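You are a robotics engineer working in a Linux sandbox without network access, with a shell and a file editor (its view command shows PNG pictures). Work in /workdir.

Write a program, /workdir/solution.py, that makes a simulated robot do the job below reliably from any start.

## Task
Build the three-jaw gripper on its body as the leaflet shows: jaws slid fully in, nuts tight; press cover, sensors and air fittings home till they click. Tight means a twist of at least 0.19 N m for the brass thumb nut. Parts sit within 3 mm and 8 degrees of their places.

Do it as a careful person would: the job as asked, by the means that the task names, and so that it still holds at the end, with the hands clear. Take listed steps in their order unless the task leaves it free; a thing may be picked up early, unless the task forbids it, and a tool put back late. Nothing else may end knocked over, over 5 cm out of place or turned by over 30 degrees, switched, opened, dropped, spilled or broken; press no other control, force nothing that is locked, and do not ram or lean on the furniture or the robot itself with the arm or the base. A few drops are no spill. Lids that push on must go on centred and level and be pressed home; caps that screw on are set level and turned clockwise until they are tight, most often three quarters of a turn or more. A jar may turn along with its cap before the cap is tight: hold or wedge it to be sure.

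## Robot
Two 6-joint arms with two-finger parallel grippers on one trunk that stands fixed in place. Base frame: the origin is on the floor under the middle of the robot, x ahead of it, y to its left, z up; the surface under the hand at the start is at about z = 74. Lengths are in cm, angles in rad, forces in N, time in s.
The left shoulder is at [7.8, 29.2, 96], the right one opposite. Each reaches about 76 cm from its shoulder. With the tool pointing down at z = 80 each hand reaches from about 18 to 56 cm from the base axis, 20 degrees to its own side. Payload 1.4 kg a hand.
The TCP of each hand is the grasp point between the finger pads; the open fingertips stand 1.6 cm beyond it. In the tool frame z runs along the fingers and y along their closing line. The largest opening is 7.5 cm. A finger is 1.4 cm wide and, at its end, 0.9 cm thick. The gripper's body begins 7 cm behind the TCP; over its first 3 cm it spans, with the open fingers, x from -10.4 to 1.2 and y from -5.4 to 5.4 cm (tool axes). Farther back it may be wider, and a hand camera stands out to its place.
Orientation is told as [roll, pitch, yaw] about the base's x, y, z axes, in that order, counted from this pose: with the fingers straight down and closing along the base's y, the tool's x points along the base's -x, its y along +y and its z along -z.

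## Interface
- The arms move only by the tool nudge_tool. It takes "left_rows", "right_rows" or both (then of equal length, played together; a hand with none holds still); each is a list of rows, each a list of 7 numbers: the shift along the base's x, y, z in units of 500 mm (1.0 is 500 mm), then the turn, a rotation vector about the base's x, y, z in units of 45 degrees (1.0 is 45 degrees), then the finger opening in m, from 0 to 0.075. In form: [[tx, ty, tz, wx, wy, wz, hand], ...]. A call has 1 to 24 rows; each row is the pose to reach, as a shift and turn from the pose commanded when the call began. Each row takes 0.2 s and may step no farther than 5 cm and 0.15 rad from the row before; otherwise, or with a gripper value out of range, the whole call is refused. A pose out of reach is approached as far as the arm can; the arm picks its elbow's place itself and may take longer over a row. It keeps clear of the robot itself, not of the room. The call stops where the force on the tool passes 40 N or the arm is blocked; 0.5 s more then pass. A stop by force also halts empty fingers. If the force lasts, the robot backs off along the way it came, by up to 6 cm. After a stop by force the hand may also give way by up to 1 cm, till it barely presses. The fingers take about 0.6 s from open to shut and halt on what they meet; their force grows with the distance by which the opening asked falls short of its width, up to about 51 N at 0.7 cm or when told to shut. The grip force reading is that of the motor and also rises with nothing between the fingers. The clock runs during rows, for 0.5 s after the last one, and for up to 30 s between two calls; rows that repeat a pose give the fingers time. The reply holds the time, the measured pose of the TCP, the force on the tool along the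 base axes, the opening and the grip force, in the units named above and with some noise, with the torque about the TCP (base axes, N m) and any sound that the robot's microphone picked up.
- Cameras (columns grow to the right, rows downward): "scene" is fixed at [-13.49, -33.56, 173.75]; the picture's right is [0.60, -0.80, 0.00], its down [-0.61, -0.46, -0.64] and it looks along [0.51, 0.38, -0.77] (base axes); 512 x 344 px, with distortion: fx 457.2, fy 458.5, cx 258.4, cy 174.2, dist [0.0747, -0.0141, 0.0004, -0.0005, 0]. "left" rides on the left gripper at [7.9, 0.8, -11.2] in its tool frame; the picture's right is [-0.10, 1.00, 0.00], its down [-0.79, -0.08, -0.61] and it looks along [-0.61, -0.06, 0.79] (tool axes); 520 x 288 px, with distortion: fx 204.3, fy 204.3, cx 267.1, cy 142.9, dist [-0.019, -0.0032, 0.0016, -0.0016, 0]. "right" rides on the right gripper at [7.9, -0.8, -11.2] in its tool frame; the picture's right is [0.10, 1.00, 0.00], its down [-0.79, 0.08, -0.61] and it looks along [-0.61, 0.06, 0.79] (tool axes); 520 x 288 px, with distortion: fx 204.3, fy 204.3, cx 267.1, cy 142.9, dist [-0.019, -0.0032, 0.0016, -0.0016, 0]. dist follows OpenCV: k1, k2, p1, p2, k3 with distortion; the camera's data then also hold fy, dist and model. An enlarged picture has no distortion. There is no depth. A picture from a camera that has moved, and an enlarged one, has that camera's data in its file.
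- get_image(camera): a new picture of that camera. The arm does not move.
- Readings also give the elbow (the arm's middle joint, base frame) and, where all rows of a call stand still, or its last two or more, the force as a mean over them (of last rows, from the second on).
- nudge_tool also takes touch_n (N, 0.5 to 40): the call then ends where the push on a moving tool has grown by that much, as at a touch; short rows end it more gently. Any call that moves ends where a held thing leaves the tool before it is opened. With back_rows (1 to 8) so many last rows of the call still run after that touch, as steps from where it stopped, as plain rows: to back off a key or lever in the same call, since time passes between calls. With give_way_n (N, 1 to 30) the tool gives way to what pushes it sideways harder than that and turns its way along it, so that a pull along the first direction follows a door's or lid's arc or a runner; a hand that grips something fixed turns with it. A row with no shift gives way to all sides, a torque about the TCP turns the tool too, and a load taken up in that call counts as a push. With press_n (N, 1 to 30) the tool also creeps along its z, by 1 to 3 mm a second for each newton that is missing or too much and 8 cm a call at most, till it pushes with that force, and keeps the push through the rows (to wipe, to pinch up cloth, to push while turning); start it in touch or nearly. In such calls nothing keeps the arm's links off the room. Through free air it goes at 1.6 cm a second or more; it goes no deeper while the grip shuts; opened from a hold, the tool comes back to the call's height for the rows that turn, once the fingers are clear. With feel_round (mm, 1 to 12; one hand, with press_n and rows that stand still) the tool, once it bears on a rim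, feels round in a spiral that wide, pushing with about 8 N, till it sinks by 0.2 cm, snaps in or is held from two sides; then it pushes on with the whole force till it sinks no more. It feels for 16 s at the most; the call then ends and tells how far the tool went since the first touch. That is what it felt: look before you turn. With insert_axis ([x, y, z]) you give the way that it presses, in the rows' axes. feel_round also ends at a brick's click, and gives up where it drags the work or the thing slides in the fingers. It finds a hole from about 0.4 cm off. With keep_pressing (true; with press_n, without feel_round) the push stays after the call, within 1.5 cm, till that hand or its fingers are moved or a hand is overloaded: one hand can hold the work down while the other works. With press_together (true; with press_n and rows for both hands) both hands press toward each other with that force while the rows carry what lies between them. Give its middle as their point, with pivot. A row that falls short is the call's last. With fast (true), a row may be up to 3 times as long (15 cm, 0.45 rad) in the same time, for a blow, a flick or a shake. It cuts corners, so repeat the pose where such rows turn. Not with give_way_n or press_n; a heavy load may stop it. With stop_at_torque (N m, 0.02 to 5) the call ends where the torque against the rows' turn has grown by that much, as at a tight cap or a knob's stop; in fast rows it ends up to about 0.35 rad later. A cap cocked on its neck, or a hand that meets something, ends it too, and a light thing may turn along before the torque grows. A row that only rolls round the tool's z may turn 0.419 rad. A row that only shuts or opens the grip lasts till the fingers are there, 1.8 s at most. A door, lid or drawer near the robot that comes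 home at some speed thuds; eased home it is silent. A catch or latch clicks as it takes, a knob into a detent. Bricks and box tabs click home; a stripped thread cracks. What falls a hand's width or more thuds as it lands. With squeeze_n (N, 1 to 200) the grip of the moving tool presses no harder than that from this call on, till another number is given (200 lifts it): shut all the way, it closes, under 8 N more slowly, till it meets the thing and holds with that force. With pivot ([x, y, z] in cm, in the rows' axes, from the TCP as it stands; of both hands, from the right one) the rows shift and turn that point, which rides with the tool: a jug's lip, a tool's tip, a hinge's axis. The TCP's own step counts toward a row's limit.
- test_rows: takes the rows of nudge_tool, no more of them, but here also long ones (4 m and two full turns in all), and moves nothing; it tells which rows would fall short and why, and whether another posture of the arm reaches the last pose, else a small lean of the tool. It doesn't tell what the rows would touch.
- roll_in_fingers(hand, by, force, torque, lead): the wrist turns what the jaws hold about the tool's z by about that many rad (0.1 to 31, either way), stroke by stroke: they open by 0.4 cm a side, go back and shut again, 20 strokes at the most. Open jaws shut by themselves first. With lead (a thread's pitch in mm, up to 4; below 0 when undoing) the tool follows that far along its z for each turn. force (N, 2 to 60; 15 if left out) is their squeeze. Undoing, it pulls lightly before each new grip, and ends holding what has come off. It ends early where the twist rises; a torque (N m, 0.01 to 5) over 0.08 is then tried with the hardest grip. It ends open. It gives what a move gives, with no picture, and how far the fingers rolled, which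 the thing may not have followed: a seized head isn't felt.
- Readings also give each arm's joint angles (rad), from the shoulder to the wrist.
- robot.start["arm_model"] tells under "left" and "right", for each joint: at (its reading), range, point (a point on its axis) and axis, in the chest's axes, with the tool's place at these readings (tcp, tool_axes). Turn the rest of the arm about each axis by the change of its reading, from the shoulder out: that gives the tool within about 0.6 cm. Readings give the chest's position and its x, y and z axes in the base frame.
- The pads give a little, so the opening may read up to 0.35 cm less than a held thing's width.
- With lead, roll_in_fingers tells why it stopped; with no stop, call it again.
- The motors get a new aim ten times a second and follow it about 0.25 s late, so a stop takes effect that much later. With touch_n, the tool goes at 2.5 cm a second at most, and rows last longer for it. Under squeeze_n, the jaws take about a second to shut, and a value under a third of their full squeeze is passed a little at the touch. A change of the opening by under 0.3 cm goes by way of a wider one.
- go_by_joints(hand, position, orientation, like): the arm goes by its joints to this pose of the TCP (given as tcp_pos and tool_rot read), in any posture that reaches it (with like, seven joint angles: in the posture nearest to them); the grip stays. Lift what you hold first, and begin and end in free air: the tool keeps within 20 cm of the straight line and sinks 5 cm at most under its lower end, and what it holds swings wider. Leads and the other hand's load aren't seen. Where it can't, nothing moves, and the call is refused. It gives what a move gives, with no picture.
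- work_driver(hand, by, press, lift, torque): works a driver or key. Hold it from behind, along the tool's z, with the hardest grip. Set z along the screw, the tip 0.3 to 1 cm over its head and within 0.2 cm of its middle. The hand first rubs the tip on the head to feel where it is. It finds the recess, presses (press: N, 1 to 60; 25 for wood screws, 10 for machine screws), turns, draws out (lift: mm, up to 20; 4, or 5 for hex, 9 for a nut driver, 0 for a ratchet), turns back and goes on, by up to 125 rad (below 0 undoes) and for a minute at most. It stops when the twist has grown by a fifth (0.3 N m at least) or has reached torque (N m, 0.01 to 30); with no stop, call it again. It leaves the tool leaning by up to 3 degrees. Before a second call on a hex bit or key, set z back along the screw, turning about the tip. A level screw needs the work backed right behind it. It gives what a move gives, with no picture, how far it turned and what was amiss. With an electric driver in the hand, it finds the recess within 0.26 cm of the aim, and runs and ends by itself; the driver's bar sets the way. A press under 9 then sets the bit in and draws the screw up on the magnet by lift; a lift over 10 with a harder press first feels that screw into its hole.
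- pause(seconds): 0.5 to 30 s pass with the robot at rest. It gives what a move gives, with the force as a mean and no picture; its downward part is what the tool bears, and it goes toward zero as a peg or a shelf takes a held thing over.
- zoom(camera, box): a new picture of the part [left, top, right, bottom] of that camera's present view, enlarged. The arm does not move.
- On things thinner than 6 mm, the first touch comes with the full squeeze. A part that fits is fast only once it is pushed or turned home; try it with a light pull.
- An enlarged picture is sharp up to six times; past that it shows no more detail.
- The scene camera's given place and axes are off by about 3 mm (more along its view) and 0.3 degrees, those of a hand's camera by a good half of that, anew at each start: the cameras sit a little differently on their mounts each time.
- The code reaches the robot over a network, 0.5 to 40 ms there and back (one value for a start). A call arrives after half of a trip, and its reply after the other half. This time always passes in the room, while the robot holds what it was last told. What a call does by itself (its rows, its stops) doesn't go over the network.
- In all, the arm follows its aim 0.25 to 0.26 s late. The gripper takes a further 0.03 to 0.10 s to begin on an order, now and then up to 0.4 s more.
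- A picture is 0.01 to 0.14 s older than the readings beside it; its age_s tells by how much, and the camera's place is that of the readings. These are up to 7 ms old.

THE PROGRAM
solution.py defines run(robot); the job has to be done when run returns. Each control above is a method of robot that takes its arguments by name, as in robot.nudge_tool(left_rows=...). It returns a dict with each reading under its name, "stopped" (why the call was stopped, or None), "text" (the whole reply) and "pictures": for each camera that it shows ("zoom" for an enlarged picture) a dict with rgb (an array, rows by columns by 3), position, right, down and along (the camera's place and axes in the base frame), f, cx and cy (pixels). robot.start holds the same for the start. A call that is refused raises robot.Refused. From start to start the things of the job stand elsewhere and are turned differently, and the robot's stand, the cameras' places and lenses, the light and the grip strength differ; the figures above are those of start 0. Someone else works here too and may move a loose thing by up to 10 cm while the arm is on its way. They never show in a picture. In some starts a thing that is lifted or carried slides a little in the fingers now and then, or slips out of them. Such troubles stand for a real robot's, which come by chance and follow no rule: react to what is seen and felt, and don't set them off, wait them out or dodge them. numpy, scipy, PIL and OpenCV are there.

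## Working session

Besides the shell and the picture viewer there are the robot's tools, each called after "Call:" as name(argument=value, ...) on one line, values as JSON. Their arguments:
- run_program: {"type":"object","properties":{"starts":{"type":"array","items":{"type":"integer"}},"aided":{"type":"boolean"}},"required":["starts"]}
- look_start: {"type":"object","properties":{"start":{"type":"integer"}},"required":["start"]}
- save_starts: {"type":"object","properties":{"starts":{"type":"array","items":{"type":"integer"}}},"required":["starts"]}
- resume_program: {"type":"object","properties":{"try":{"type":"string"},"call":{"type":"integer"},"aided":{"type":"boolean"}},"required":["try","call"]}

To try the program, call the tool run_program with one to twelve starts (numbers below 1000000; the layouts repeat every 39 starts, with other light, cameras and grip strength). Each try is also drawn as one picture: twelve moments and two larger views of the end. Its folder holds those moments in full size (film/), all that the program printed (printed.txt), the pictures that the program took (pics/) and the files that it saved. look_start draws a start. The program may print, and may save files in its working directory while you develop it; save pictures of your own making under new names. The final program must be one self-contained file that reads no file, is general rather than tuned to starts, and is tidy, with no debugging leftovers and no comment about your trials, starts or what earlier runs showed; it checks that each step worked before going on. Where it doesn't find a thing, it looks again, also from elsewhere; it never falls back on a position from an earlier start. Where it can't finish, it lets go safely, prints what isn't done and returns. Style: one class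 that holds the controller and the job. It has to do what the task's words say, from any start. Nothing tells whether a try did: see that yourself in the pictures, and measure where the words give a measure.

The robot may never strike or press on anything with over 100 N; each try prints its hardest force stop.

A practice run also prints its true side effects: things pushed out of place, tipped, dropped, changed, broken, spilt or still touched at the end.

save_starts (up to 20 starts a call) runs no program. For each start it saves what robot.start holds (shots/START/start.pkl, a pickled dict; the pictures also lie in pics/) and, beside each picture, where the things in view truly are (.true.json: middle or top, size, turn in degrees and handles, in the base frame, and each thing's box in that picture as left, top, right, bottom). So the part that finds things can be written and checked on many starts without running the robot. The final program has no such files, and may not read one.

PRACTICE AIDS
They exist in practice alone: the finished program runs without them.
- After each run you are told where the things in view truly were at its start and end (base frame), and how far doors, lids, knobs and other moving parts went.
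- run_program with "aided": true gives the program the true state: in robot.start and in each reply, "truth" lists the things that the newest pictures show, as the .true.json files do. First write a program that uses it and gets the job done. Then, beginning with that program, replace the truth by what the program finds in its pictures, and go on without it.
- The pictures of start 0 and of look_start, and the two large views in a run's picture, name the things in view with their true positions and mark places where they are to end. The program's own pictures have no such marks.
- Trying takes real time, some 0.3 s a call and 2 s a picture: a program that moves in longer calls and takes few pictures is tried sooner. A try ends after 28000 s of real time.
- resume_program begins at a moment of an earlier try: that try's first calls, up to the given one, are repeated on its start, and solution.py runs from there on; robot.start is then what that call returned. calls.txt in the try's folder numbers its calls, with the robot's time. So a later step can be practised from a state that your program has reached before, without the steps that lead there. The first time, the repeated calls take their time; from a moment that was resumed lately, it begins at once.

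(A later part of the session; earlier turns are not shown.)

```bash
cd /workdir; head -c 2500 runs/005_start2/printed.txt; cat runs/005_start2/calls.txt; ls runs/005_start2/pics; python3 -c "
import cv2, numpy as np,glob
ims=[cv2.imread(f) for f in sorted(glob.glob('runs/005_start2/pics/*.png'))[3:]]
m=np.vstack([cv2.resize(i,(1040,576)) for i in ims])
cv2.imwrite('tmp/m.png',m)
"
```

```text
/workdir/runs/005_start2 3.13.15 (main, Aug  5 2026, 12:25:43) [GCC 15.3.0] ['.link', 'solution.py', 'printed.txt', 'pics'] True
real 1.2024381160736084
t: 1.8
left_tcp_pos: [34.74, 10.82, 102.67]
left_tool_rot: [-0.012, -0.627, 0.001]
left_ft_force: [0.0, 2.2, -0.8]
left_ft_torque: [0.05, 0.16, -0.13]
left_width: 7.49
left_finger_force: 0.0
left_joint angles: [0.7, -0.047, 0.0, 1.745, 0.929, 1.95, 0.597]
left_elbow: [6.54, 29.29, 122.41]
right_tcp_pos: [30.19, -38.83, 97.33]
right_tool_rot: [-0.007, 0.016, -0.002]
right_ft_force: [0.3, 0.0, 0.8]
right_ft_torque: [-0.03, -0.01, 0.01]
right_width: 7.5
right_finger_force: 0.0
right_joint angles: [-0.293, 0.115, 0.0, 1.733, 1.306, 1.581, -0.291]
right_elbow: [10.54, -31.22, 122.13]
left joints allow a turn about the tool's z of: [2.793, -1.396]
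chest position: [0.02, -0.01, 96.01]
chest axes: [[1.0, 0.0, 0.0], [0.0, 1.0, 0.0], [0.0, 0.0, 1.0]]
{'stopped': None, 't': 1.8, 'left_tcp_pos': [34.74, 10.82, 102.67], 'left_tool_rot': [-0.012, -0.627, 0.001], 'left_ft_force': [0.0, 2.2, -0.8], 'left_ft_torque': [0.05, 0.16, -0.13], 'left_width': 7.49, 'left_finger_force': 0.0, 'left_joint angles': [0.7, -0.047, 0.0, 1.745, 0.929, 1.95, 0.597], 'left_elbow': [6.54, 29.29, 122.41], 'right_tcp_pos': [30.19, -38.83, 97.33], 'right_tool_rot': [-0.007, 0.016, -0.002], 'right_ft_force': [0.3, 0.0, 0.8], 'right_ft_torque': [-0.03, -0.01, 0.01], 'right_width': 7.5, 'right_finger_force': 0.0, 'right_joint angles': [-0.293, 0.115, 0.0, 1.733, 1.306, 1.581, -0.291], 'right_elbow': [10.54, -31.22, 122.13], "left joints allow a turn about the tool's z of": [2.793, -1.396], 'chest position': [0.02, -0.01, 96.01], 'chest axes': [[1.0, 0.0, 0.0], [0.0, 1.0, 0.0], [0.0, 0.0, 1.0]]} []
real 1.5488941669464111
taken
{'stopped': None, 'taken': ''} ['left']
real 1.2433404922485352
t: 3.3
left_tcp_pos: [34.73, 10.82, 102.67]
left_tool_rot: [-0.012, -0.627, 0.001]
left_ft_force: [1.4, 0.1, 1.0]
left_mean force: [1.28, 0.06, 1.74]
left_ft_torque: [0.02, 0.04, -0.08]
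left_width: 7.49
left_finger_force: 0.1
left_joint angles: [0.7, -0.047, 0.0, 1.747, 0.929, 1.948, 0.597]
left_elbow: [6.54, 29.29, 122.41]
right_tcp_pos: [30.19, -38.83, 97.33]
right_tool_rot: [-0.007, 0.016, -0.002]
right_ft_force: [0.3, -0.2, 0.1]
right_mean force: [-0.04, -0.02, -0.09]
right_ft_torque: [0.02, -0.02, -0.03]
right_width: 7.5
right_finger_force: 0.0
right_joint angles: [-0.293, 0.115, 0.0, 1.733, 1.306, 1.581, -0.291]
right_elbow: [10.54, -31.22, 122.13]
chest p1 1.8 s nudge_tool
2 1.8 s get_image
3 3.3 s pause
4 3.3 s zoom
5 3.3 s test_rows
000_left.json
000_left.png
000_right.json
000_right.png
000_scene.json
000_scene.png
002_left.json
002_left.png
004_zoom.json
004_zoom.png
```

View /workdir/tmp/m.png

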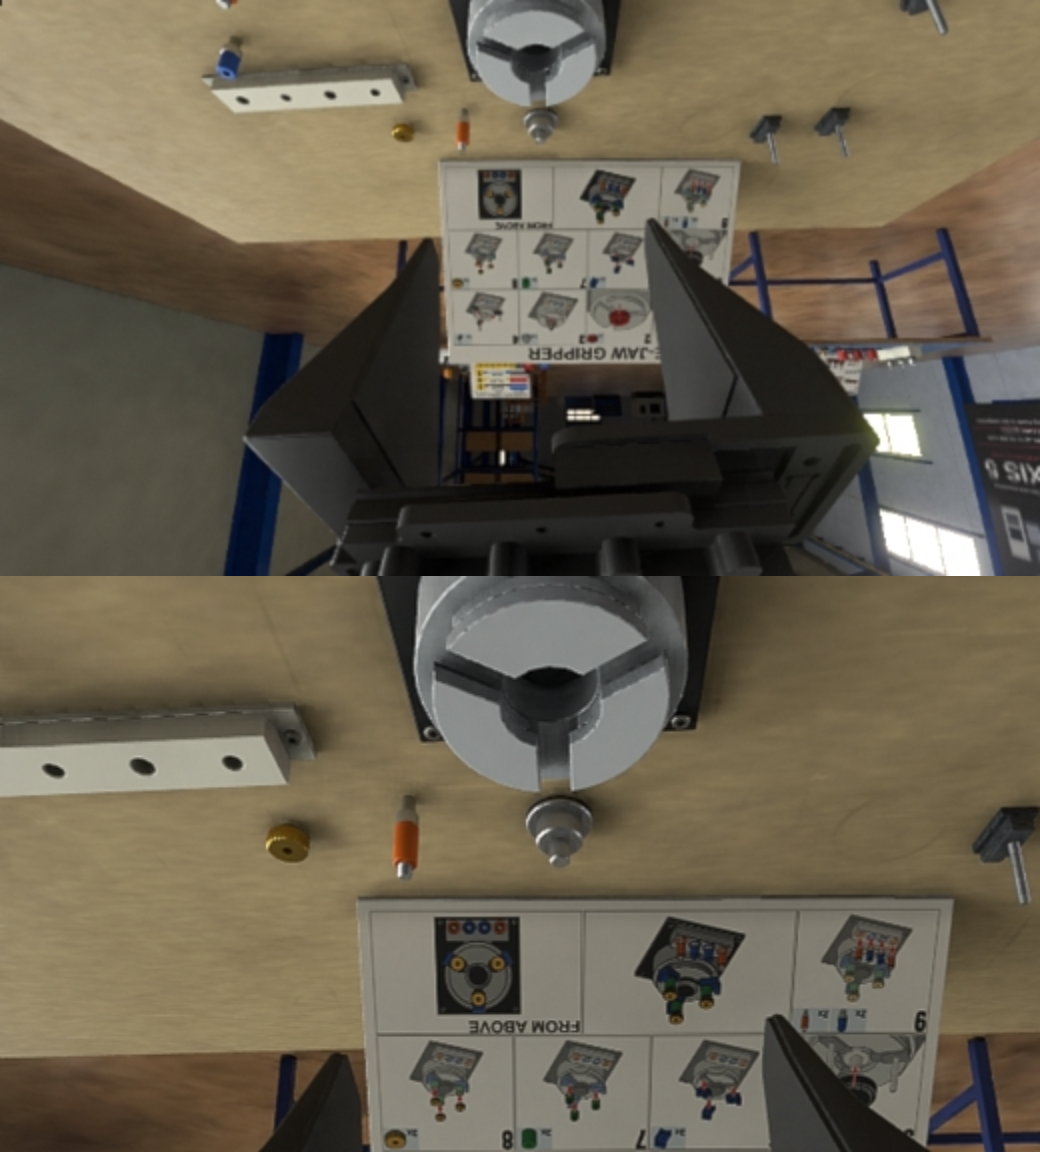

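```bash
cd /workdir; mkdir -p dev; cat > dev/lib.py <<'EOF'
import numpy as np, cv2, pickle, time
from scipy.spatial.transform import Rotation as Rot
R0=np.diag([-1.,1,-1])
def rpy2R(r): return Rot.from_euler('xyz',r).as_matrix()@R0
def R2rpy(R): return Rot.from_matrix(R@R0).as_euler('xyz')
class Dev:
    def __init__(s,robot):
        s.r=robot; s.last=robot.start; s.log=[]; s.w={'left':.075,'right':.075}; s.n=0
    def pose(s,h): return np.array(s.last[h+'_tcp_pos']), rpy2R(s.last[h+'_tool_rot'])
    def upd(s,r):
        if 'left_tcp_pos' in r: s.last=r
        return r
    def rel(s,h,d,w=(0,0,0),width=None,n=None,**kw):
        d=np.array(d,float); w=np.array(w,float)
        if width is not None: s.w[h]=width
        N=n or max(1,int(np.ceil(max(np.linalg.norm(d)/4.0,np.linalg.norm(w)/0.14))))
        done=0
        while done<N:
            k=min(24,N-done)
            rows=[list(d*(i+1)/N/50)+list(w*(i+1)/N/(np.pi/4))+[s.w[h]] for i in range(k)]
            r=s.upd(s.r.nudge_tool(**{h+'_rows':rows},**kw)); done+=k
            if r['stopped']: print('STOP',r['stopped']); break
        return r
    def go(s,h,p,rpy=(0,0,0),it=1,**kw):
        R=rpy2R(rpy)
        for i in range(it):
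            p0,Rc=s.pose(h)
            r=s.rel(h,np.array(p)-p0,Rot.from_matrix(R@Rc.T).as_rotvec(),**kw)
        return r
    def pic(s,cam,box=None,tag=''):
        r=s.r.get_image(camera=cam) if box is None else s.r.zoom(camera=cam,box=[int(b) for b in box])
        p=dict(list(r['pictures'].values())[0]); p['cam']=cam; p['tag']=tag; p['box']=box
        p['state']={k:v for k,v in s.last.items() if k not in('pictures','text','truth')}
        p['truth']=r.get('truth')
        s.log.append(p); return p
    def save(s,name='log.pkl'):
        pickle.dump({'start':s.r.start,'pics':s.log},open(name,'wb'))
def proj(p,X):
    X=np.atleast_2d(X)-p['position']
    z=X@p['along']
    return np.stack([p['cx']+p['f']*(X@p['right'])/z,p['cy']+p.get('fy',p['f'])*(X@p['down'])/z],-1)
def sheet(ims,cols,name,scale=1.0,rot=False):
    h=max(i.shape[0] for i in ims); w=max(i.shape[1] for i in ims)
    rows=(len(ims)+cols-1)//cols
    m=np.zeros((rows*h,cols*w,3),np.uint8)
    for k,i in enumerate(ims):
        if rot: i=i[::-1,::-1]
        m[k//cols*h:k//cols*h+i.shape[0],k%cols*w:k%cols*w+i.shape[1]]=i
    if scale!=1: m=cv2.resize(m,None,fx=scale,fy=scale,interpolation=cv2.INTER_AREA if scale<1 else cv2.INTER_CUBIC)
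    cv2.imwrite(name,m[...,::-1])
EOF
cat > solution.py <<'EOF'
import sys; sys.path.insert(0,'/workdir/dev')
from lib import *
def run(robot):
    D=Dev(robot)
    D.go('left',[52,20,100],[0,-0.6,0],it=2)
    print(D.last['text'])
    D.pic('left')
    for y in (0,45,90):
        for x in (170,250,330):
            D.pic('left',[x-10,y,x+100,y+61])
    D.go('left',[52,20,106],[0,-0.7,0],it=2)
    D.pic('left')
    for y in (0,45,90):
        for x in (170,250,330):
            D.pic('left',[x-10,y,x+100,y+61])
    D.save()
EOF
```

```text
(no output)
```

Call:
run_program(starts=[2])

```text
start 2: the program ran to its end; ended at 4 s after 24 calls; force stops 0; side effects: none; picture: runs/006_start2/film.png
truly, at the start (base frame, cm): red buffer ring middle [34.1, 47.8, 74.6], turned 9.0 degrees; steel piston middle [62.5, 9.9, 75.7], turned -40.0 degrees; dark steel jaw middle [64.1, 44.7, 76.9], turned -179.0 degrees; blue stepped block middle [45.1, 57.4, 75.1], turned -135.0 degrees; green grip sleeve middle [38.0, -9.9, 75.1], turned 60.0 degrees; dark steel jaw middle [47.4, 41.9, 76.9], turned -153.0 degrees; blue stepped block middle [39.7, 37.4, 75.1], turned -118.0 degrees; green grip sleeve middle [38.1, -15.3, 75.1], turned -133.0 degrees; dark steel jaw middle [65.2, 37.3, 76.9], turned 178.0 degrees; blue stepped block middle [32.6, 31.6, 75.1], turned 90.0 degrees; green grip sleeve middle [29.1, 9.4, 75.1], turned -58.0 degrees; black round cover middle [35.2, 23.5, 74.7], turned 83.0 degrees; brass thumb nut middle [30.9, 15.0, 74.7], turned -55.0 degrees; brass thumb nut middle [63.1, -7.0, 74.7], turned 3.0 degrees; brass thumb nut middle [33.0, -31.0, 74.7], turned 136.0 degrees; orange sensor middle [60.5, 1.1, 76.7], turned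 -155.0 degrees
truly, at the end (base frame, cm): red buffer ring middle [34.1, 47.8, 74.6], turned 9.0 degrees; steel piston middle [62.5, 9.9, 75.7], turned -40.0 degrees; dark steel jaw middle [64.1, 44.7, 76.9], turned -179.0 degrees; blue stepped block middle [45.1, 57.4, 75.1], turned -135.0 degrees; green grip sleeve middle [38.0, -9.9, 75.1], turned 60.0 degrees; dark steel jaw middle [47.4, 41.9, 76.9], turned -153.0 degrees; blue stepped block middle [39.7, 37.4, 75.1], turned -118.0 degrees; green grip sleeve middle [38.1, -15.3, 75.1], turned -133.0 degrees; dark steel jaw middle [65.2, 37.3, 76.9], turned 178.0 degrees; blue stepped block middle [32.6, 31.6, 75.1], turned 90.0 degrees; green grip sleeve middle [29.1, 9.4, 75.1], turned -58.0 degrees; black round cover middle [35.2, 23.5, 74.7], turned 83.0 degrees; brass thumb nut middle [30.9, 15.0, 74.7], turned -55.0 degrees; brass thumb nut middle [63.1, -7.0, 74.7], turned 3.0 degrees; brass thumb nut middle [33.0, -31.0, 74.7], turned 136.0 degrees; orange sensor middle [60.5, 1.1, 76.7], turned -155.0 degrees
t: 2.5
left_tcp_pos: [51.96, 20.04, 100.05]
left_tool_rot: [0.001, -0.602, 0.002]
left_ft_force: [-3.4, 1.7, -2.3]
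left_ft_torque: [0.01, 0.07, -0.06]
left_width: 7.49
left_finger_force: 0.0
left_joint angles: [0.244, 0.394, 0.0, 1.337, 0.824, 1.71, 0.202]
left_elbow: [17.6, 26.98, 120.29]
right_tcp_pos: [30.19, -38.83, 97.33]
right_tool_rot: [-0.007, 0.016, -0.002]
right_ft_force: [0.3, -0.3, 0.1]
right_ft_torque: [-0.02, -0.01, -0.01]
right_width: 7.5
right_finger_force: 0.1
right_joint angles: [-0.293, 0.115, 0.0, 1.733, 1.306, 1.581, -0.291]
right_elbow: [10.54, -31.22, 122.13]
left joints allow a turn about the tool's z of: [2.269, -1.92]
chest position: [0.02, -0.01, 96.01]
chest axes: [[1.0, 0.0, 0.0], [0.0, 1.0, 0.0], [0.0, 0.0, 1.0]]
```

```bash
cd /workdir; cat > dev/view.py <<'EOF'
import sys,glob; sys.path.insert(0,'/workdir/dev')
from lib import *
d=sorted(glob.glob('/workdir/runs/*'))[-1] if sys.argv[1]=='last' else glob.glob('/workdir/runs/'+sys.argv[1]+'*')[0]
L=pickle.load(open(d+'/log.pkl','rb'))['pics']
idx=eval(sys.argv[2]); cols=int(sys.argv[3]); sc=float(sys.argv[4]) if len(sys.argv)>4 else 1
sheet([L[i]['rgb'] for i in idx if i<len(L)],cols,'/workdir/tmp/m.png',sc,rot=len(sys.argv)>5)
print(d,len(L))
EOF
python3 dev/view.py last "[0,10,2,3,5,6,8,9,15,16,18,19]" 3 1 r
```

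```text
/workdir/runs/006_start2 20
```

View /workdir/tmp/m.png

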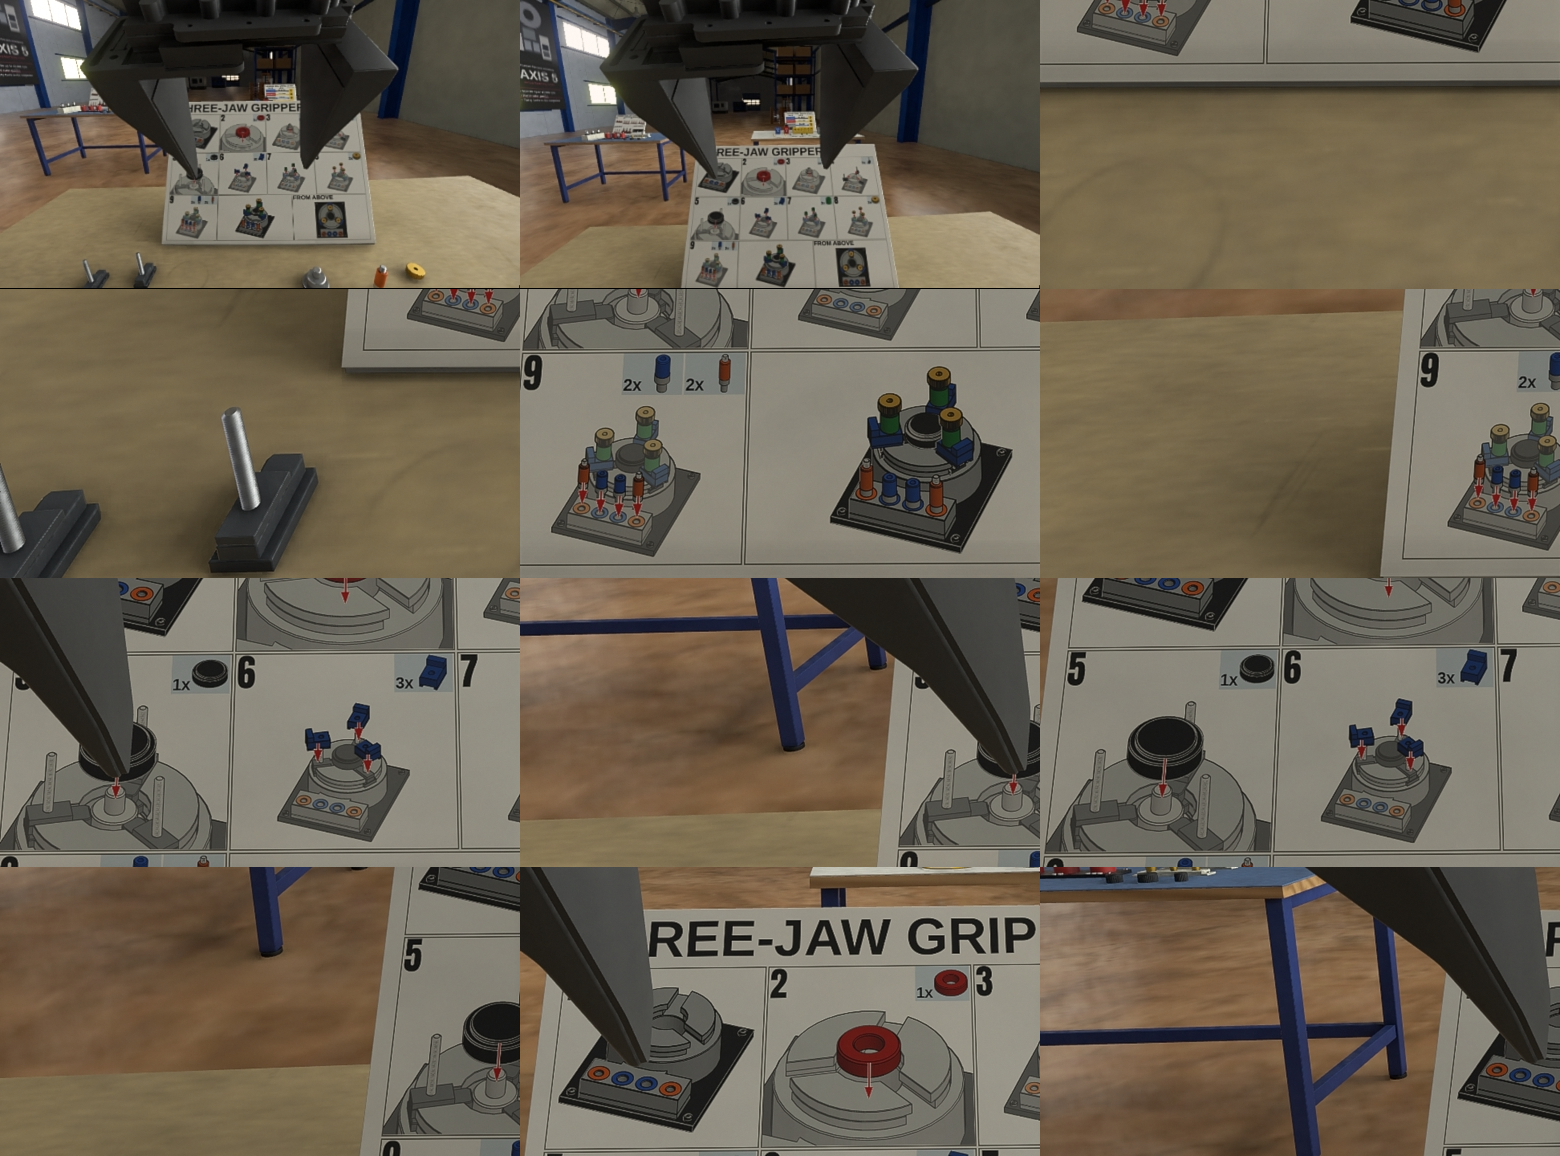

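```bash
cd /workdir; cat >> dev/lib.py <<'EOF'
def back(p,uv,z):
    u,v=uv
    d=p['along']+p['right']*(u-p['cx'])/p['f']+p['down']*(v-p['cy'])/p.get('fy',p['f'])
    return p['position']+d*(z-p['position'][2])/d[2]
def zoomat(D,cam,p,X,half,tag=''):
    u,v=proj(p,X)[0]
    W,H=(512,344) if cam=='scene' else (520,288)
    hw=half; hh=half*H/W
    u=np.clip(u,hw,W-hw); v=np.clip(v,hh,H-hh)
    return D.pic(cam,[round(u-hw),round(v-hh),round(u+hw),round(v+hh)],tag)
EOF
python3 -c "
import sys; sys.path.insert(0,'dev')
from lib import *
L=pickle.load(open('runs/006_start2/log.pkl','rb'))['pics']
p=L[0]
for uv in [(519-163,287-243),(519-374,287-243)]: print(back(p,uv,74))
print(p['position'])
"

```

```text
[73.9973296  37.92080521 74.        ]
[68.30917896 -2.93156974 74.        ]
[ 39.16  20.68 104.84]
```

```bash
cd /workdir; cat > solution.py <<'EOF'
import sys; sys.path.insert(0,'/workdir/dev')
from lib import *
def run(robot):
    D=Dev(robot)
    D.go('left',[52,20,100],[0,-0.6,0],it=1)
    p0=D.pic('left')
    # leaflet plane from its lower edge and a guessed lean
    A=np.array([74,37.9,74.]); B=np.array([68.3,-2.9,74.]); e=(B-A)/np.linalg.norm(B-A)
    hz=np.array([-e[1],e[0],0]); hz*=np.sign(hz[0]); up=hz*np.sin(.4)+np.array([0,0,np.cos(.4)]); n=np.cross(e,up)
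    def on(uv):
        u,v=519-uv[0],287-uv[1]
        d=p0['along']+p0['right']*(u-p0['cx'])/p0['f']+p0['down']*(v-p0['cy'])/p0['f']
        return p0['position']+d*((A-p0['position'])@n)/(d@n)
    for name,uv,pos in [('fin',(256,216),[64,21,90]),('above',(329,218),[63,6,90]),('6',(241,177),[66,24,97]),('4',(338,133),[66,5,104]),('9',(193,218),[64,31,90])]:
        X=on(uv); print(X)
        D.go('left',pos,[0,-0.6,0],it=1)
        p=D.pic('left')
        zoomat(D,'left',p,X,70)
    D.save()
EOF
```

```text
(no output)
```

Call:
run_program(starts=[2])

```text
start 2: the program ran to its end; ended at 7 s after 17 calls; force stops 0; side effects: none; picture: runs/007_start2/film.png
truly, at the start (base frame, cm): red buffer ring middle [34.1, 47.8, 74.6], turned 9.0 degrees; steel piston middle [62.5, 9.9, 75.7], turned -40.0 degrees; dark steel jaw middle [64.1, 44.7, 76.9], turned -179.0 degrees; blue stepped block middle [45.1, 57.4, 75.1], turned -135.0 degrees; green grip sleeve middle [38.0, -9.9, 75.1], turned 60.0 degrees; dark steel jaw middle [47.4, 41.9, 76.9], turned -153.0 degrees; blue stepped block middle [39.7, 37.4, 75.1], turned -118.0 degrees; green grip sleeve middle [38.1, -15.3, 75.1], turned -133.0 degrees; dark steel jaw middle [65.2, 37.3, 76.9], turned 178.0 degrees; blue stepped block middle [32.6, 31.6, 75.1], turned 90.0 degrees; green grip sleeve middle [29.1, 9.4, 75.1], turned -58.0 degrees; black round cover middle [35.2, 23.5, 74.7], turned 83.0 degrees; brass thumb nut middle [30.9, 15.0, 74.7], turned -55.0 degrees; brass thumb nut middle [63.1, -7.0, 74.7], turned 3.0 degrees; brass thumb nut middle [33.0, -31.0, 74.7], turned 136.0 degrees; orange sensor middle [60.5, 1.1, 76.7], turned -155.0 degrees
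truly, at the end (base frame, cm): red buffer ring middle [34.1, 47.8, 74.6], turned 9.0 degrees; steel piston middle [62.5, 9.9, 75.7], turned -40.0 degrees; dark steel jaw middle [64.1, 44.7, 76.9], turned -179.0 degrees; blue stepped block middle [45.1, 57.4, 75.1], turned -135.0 degrees; green grip sleeve middle [38.0, -9.9, 75.1], turned 60.0 degrees; dark steel jaw middle [47.4, 41.9, 76.9], turned -153.0 degrees; blue stepped block middle [39.7, 37.4, 75.1], turned -118.0 degrees; green grip sleeve middle [38.1, -15.3, 75.1], turned -133.0 degrees; dark steel jaw middle [65.2, 37.3, 76.9], turned 178.0 degrees; blue stepped block middle [32.6, 31.6, 75.1], turned 90.0 degrees; green grip sleeve middle [29.1, 9.4, 75.1], turned -58.0 degrees; black round cover middle [35.2, 23.5, 74.7], turned 83.0 degrees; brass thumb nut middle [30.9, 15.0, 74.7], turned -55.0 degrees; brass thumb nut middle [63.1, -7.0, 74.7], turned 3.0 degrees; brass thumb nut middle [33.0, -31.0, 74.7], turned 136.0 degrees; orange sensor middle [60.5, 1.1, 76.7], turned -155.0 degrees
[73.12448711 18.54655373 78.28269046]
[70.96570756  4.43432419 77.84413719]
[76.52947841 20.95615542 85.470231  ]
[77.01782117  0.90391309 93.17640258]
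[74.79131507 31.36246278 77.9930907 ]
```

```bash
cd /workdir; python3 dev/view.py last "[2,4,6,8,10,7]" 2 1.6 r
```

```text
/workdir/runs/007_start2 11
```

View /workdir/tmp/m.png

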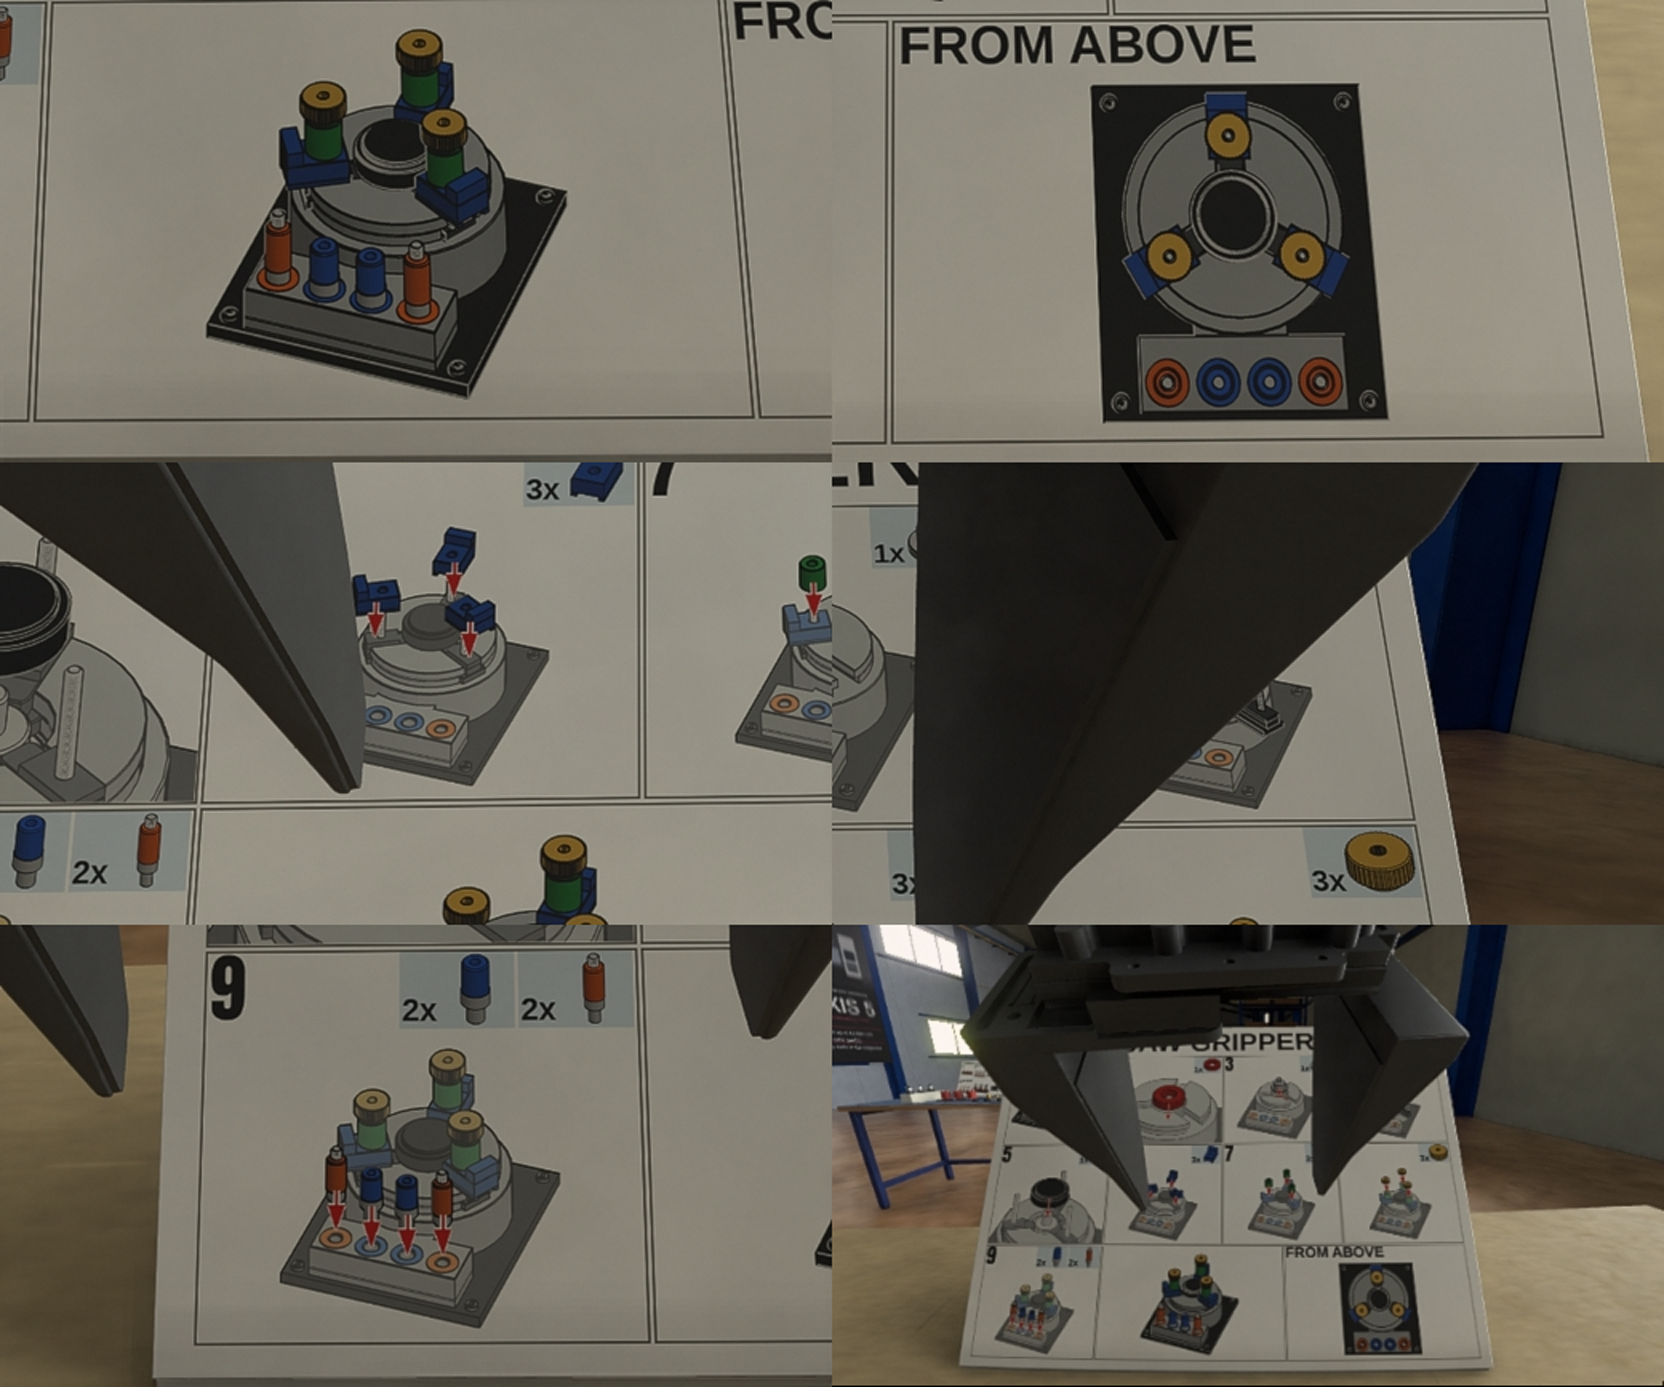

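```bash
cd /workdir; cat > solution.py <<'EOF'
import sys; sys.path.insert(0,'/workdir/dev')
from lib import *
def run(robot):
    D=Dev(robot)
    T=robot.start['truth']
    sc=robot.start['pictures']['scene']
    for i in (0,1,5,6,10,11,12,15):
        zoomat(D,'scene',sc,np.array(T[i]['centre']),42,tag=T[i]['name'])
    for i in (0,5,6,11,12,10,1,15):
        c=np.array(T[i]['centre'])
        for yaw,pitch in ((0,0),(1.0,0),(0,-0.5)):
            if pitch and c[0]<45 and 0: continue
            D.go('left',[c[0]+(3 if pitch else 1),c[1],84 if c[2]>76 else 82.5],[0,pitch,yaw])
            p=D.pic('left',tag=T[i]['name'])
            zoomat(D,'left',p,c,70,tag=T[i]['name'])
        D.rel('left',[0,0,6])
    D.save()
EOF
```

```text
(no output)
```

Call:
run_program(starts=[2], aided=true)

```text
start 2: the program ran to its end; ended at 48 s after 88 calls; force stops 0; side effects: none; picture: runs/008_start2/film.png
truly, at the start (base frame, cm): red buffer ring middle [34.1, 47.8, 74.6], turned 9.0 degrees; steel piston middle [62.5, 9.9, 75.7], turned -40.0 degrees; dark steel jaw middle [64.1, 44.7, 76.9], turned -179.0 degrees; blue stepped block middle [45.1, 57.4, 75.1], turned -135.0 degrees; green grip sleeve middle [38.0, -9.9, 75.1], turned 60.0 degrees; dark steel jaw middle [47.4, 41.9, 76.9], turned -153.0 degrees; blue stepped block middle [39.7, 37.4, 75.1], turned -118.0 degrees; green grip sleeve middle [38.1, -15.3, 75.1], turned -133.0 degrees; dark steel jaw middle [65.2, 37.3, 76.9], turned 178.0 degrees; blue stepped block middle [32.6, 31.6, 75.1], turned 90.0 degrees; green grip sleeve middle [29.1, 9.4, 75.1], turned -58.0 degrees; black round cover middle [35.2, 23.5, 74.7], turned 83.0 degrees; brass thumb nut middle [30.9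, 15.0, 74.7], turned -55.0 degrees; brass thumb nut middle [63.1, -7.0, 74.7], turned 3.0 degrees; brass thumb nut middle [33.0, -31.0, 74.7], turned 136.0 degrees; orange sensor middle [60.5, 1.1, 76.7], turned -155.0 degrees
truly, at the end (base frame, cm): red buffer ring middle [34.1, 47.8, 74.6], turned 9.0 degrees; steel piston middle [62.5, 9.9, 75.7], turned -40.0 degrees; dark steel jaw middle [64.1, 44.7, 76.9], turned -179.0 degrees; blue stepped block middle [45.1, 57.4, 75.1], turned -135.0 degrees; green grip sleeve middle [38.0, -9.9, 75.1], turned 60.0 degrees; dark steel jaw middle [47.4, 41.9, 76.9], turned -153.0 degrees; blue stepped block middle [39.7, 37.4, 75.1], turned -118.0 degrees; green grip sleeve middle [38.1, -15.3, 75.1], turned -133.0 degrees; dark steel jaw middle [65.2, 37.3, 76.9], turned 178.0 degrees; blue stepped block middle [32.6, 31.6, 75.1], turned 90.0 degrees; green grip sleeve middle [29.1, 9.4, 75.1], turned -58.0 degrees; black round cover middle [35.2, 23.5, 74.7], turned 83.0 degrees; brass thumb nut middle [30.9, 15.0, 74.7], turned -55.0 degrees; brass thumb nut middle [63.1, -7.0, 74.7], turned 3.0 degrees; brass thumb nut middle [33.0, -31.0, 74.7], turned 136.0 degrees; orange sensor middle [60.5, 1.1, 76.7], turned -155.0 degrees
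```

```bash
cd /workdir; python3 dev/view.py last "range(9,32,2)" 3 1 r; cp tmp/m.png tmp/m1.png;  python3 dev/view.py last "range(33,56,2)" 3 1 r
```

```text
/workdir/runs/008_start2 56
/workdir/runs/008_start2 56
```

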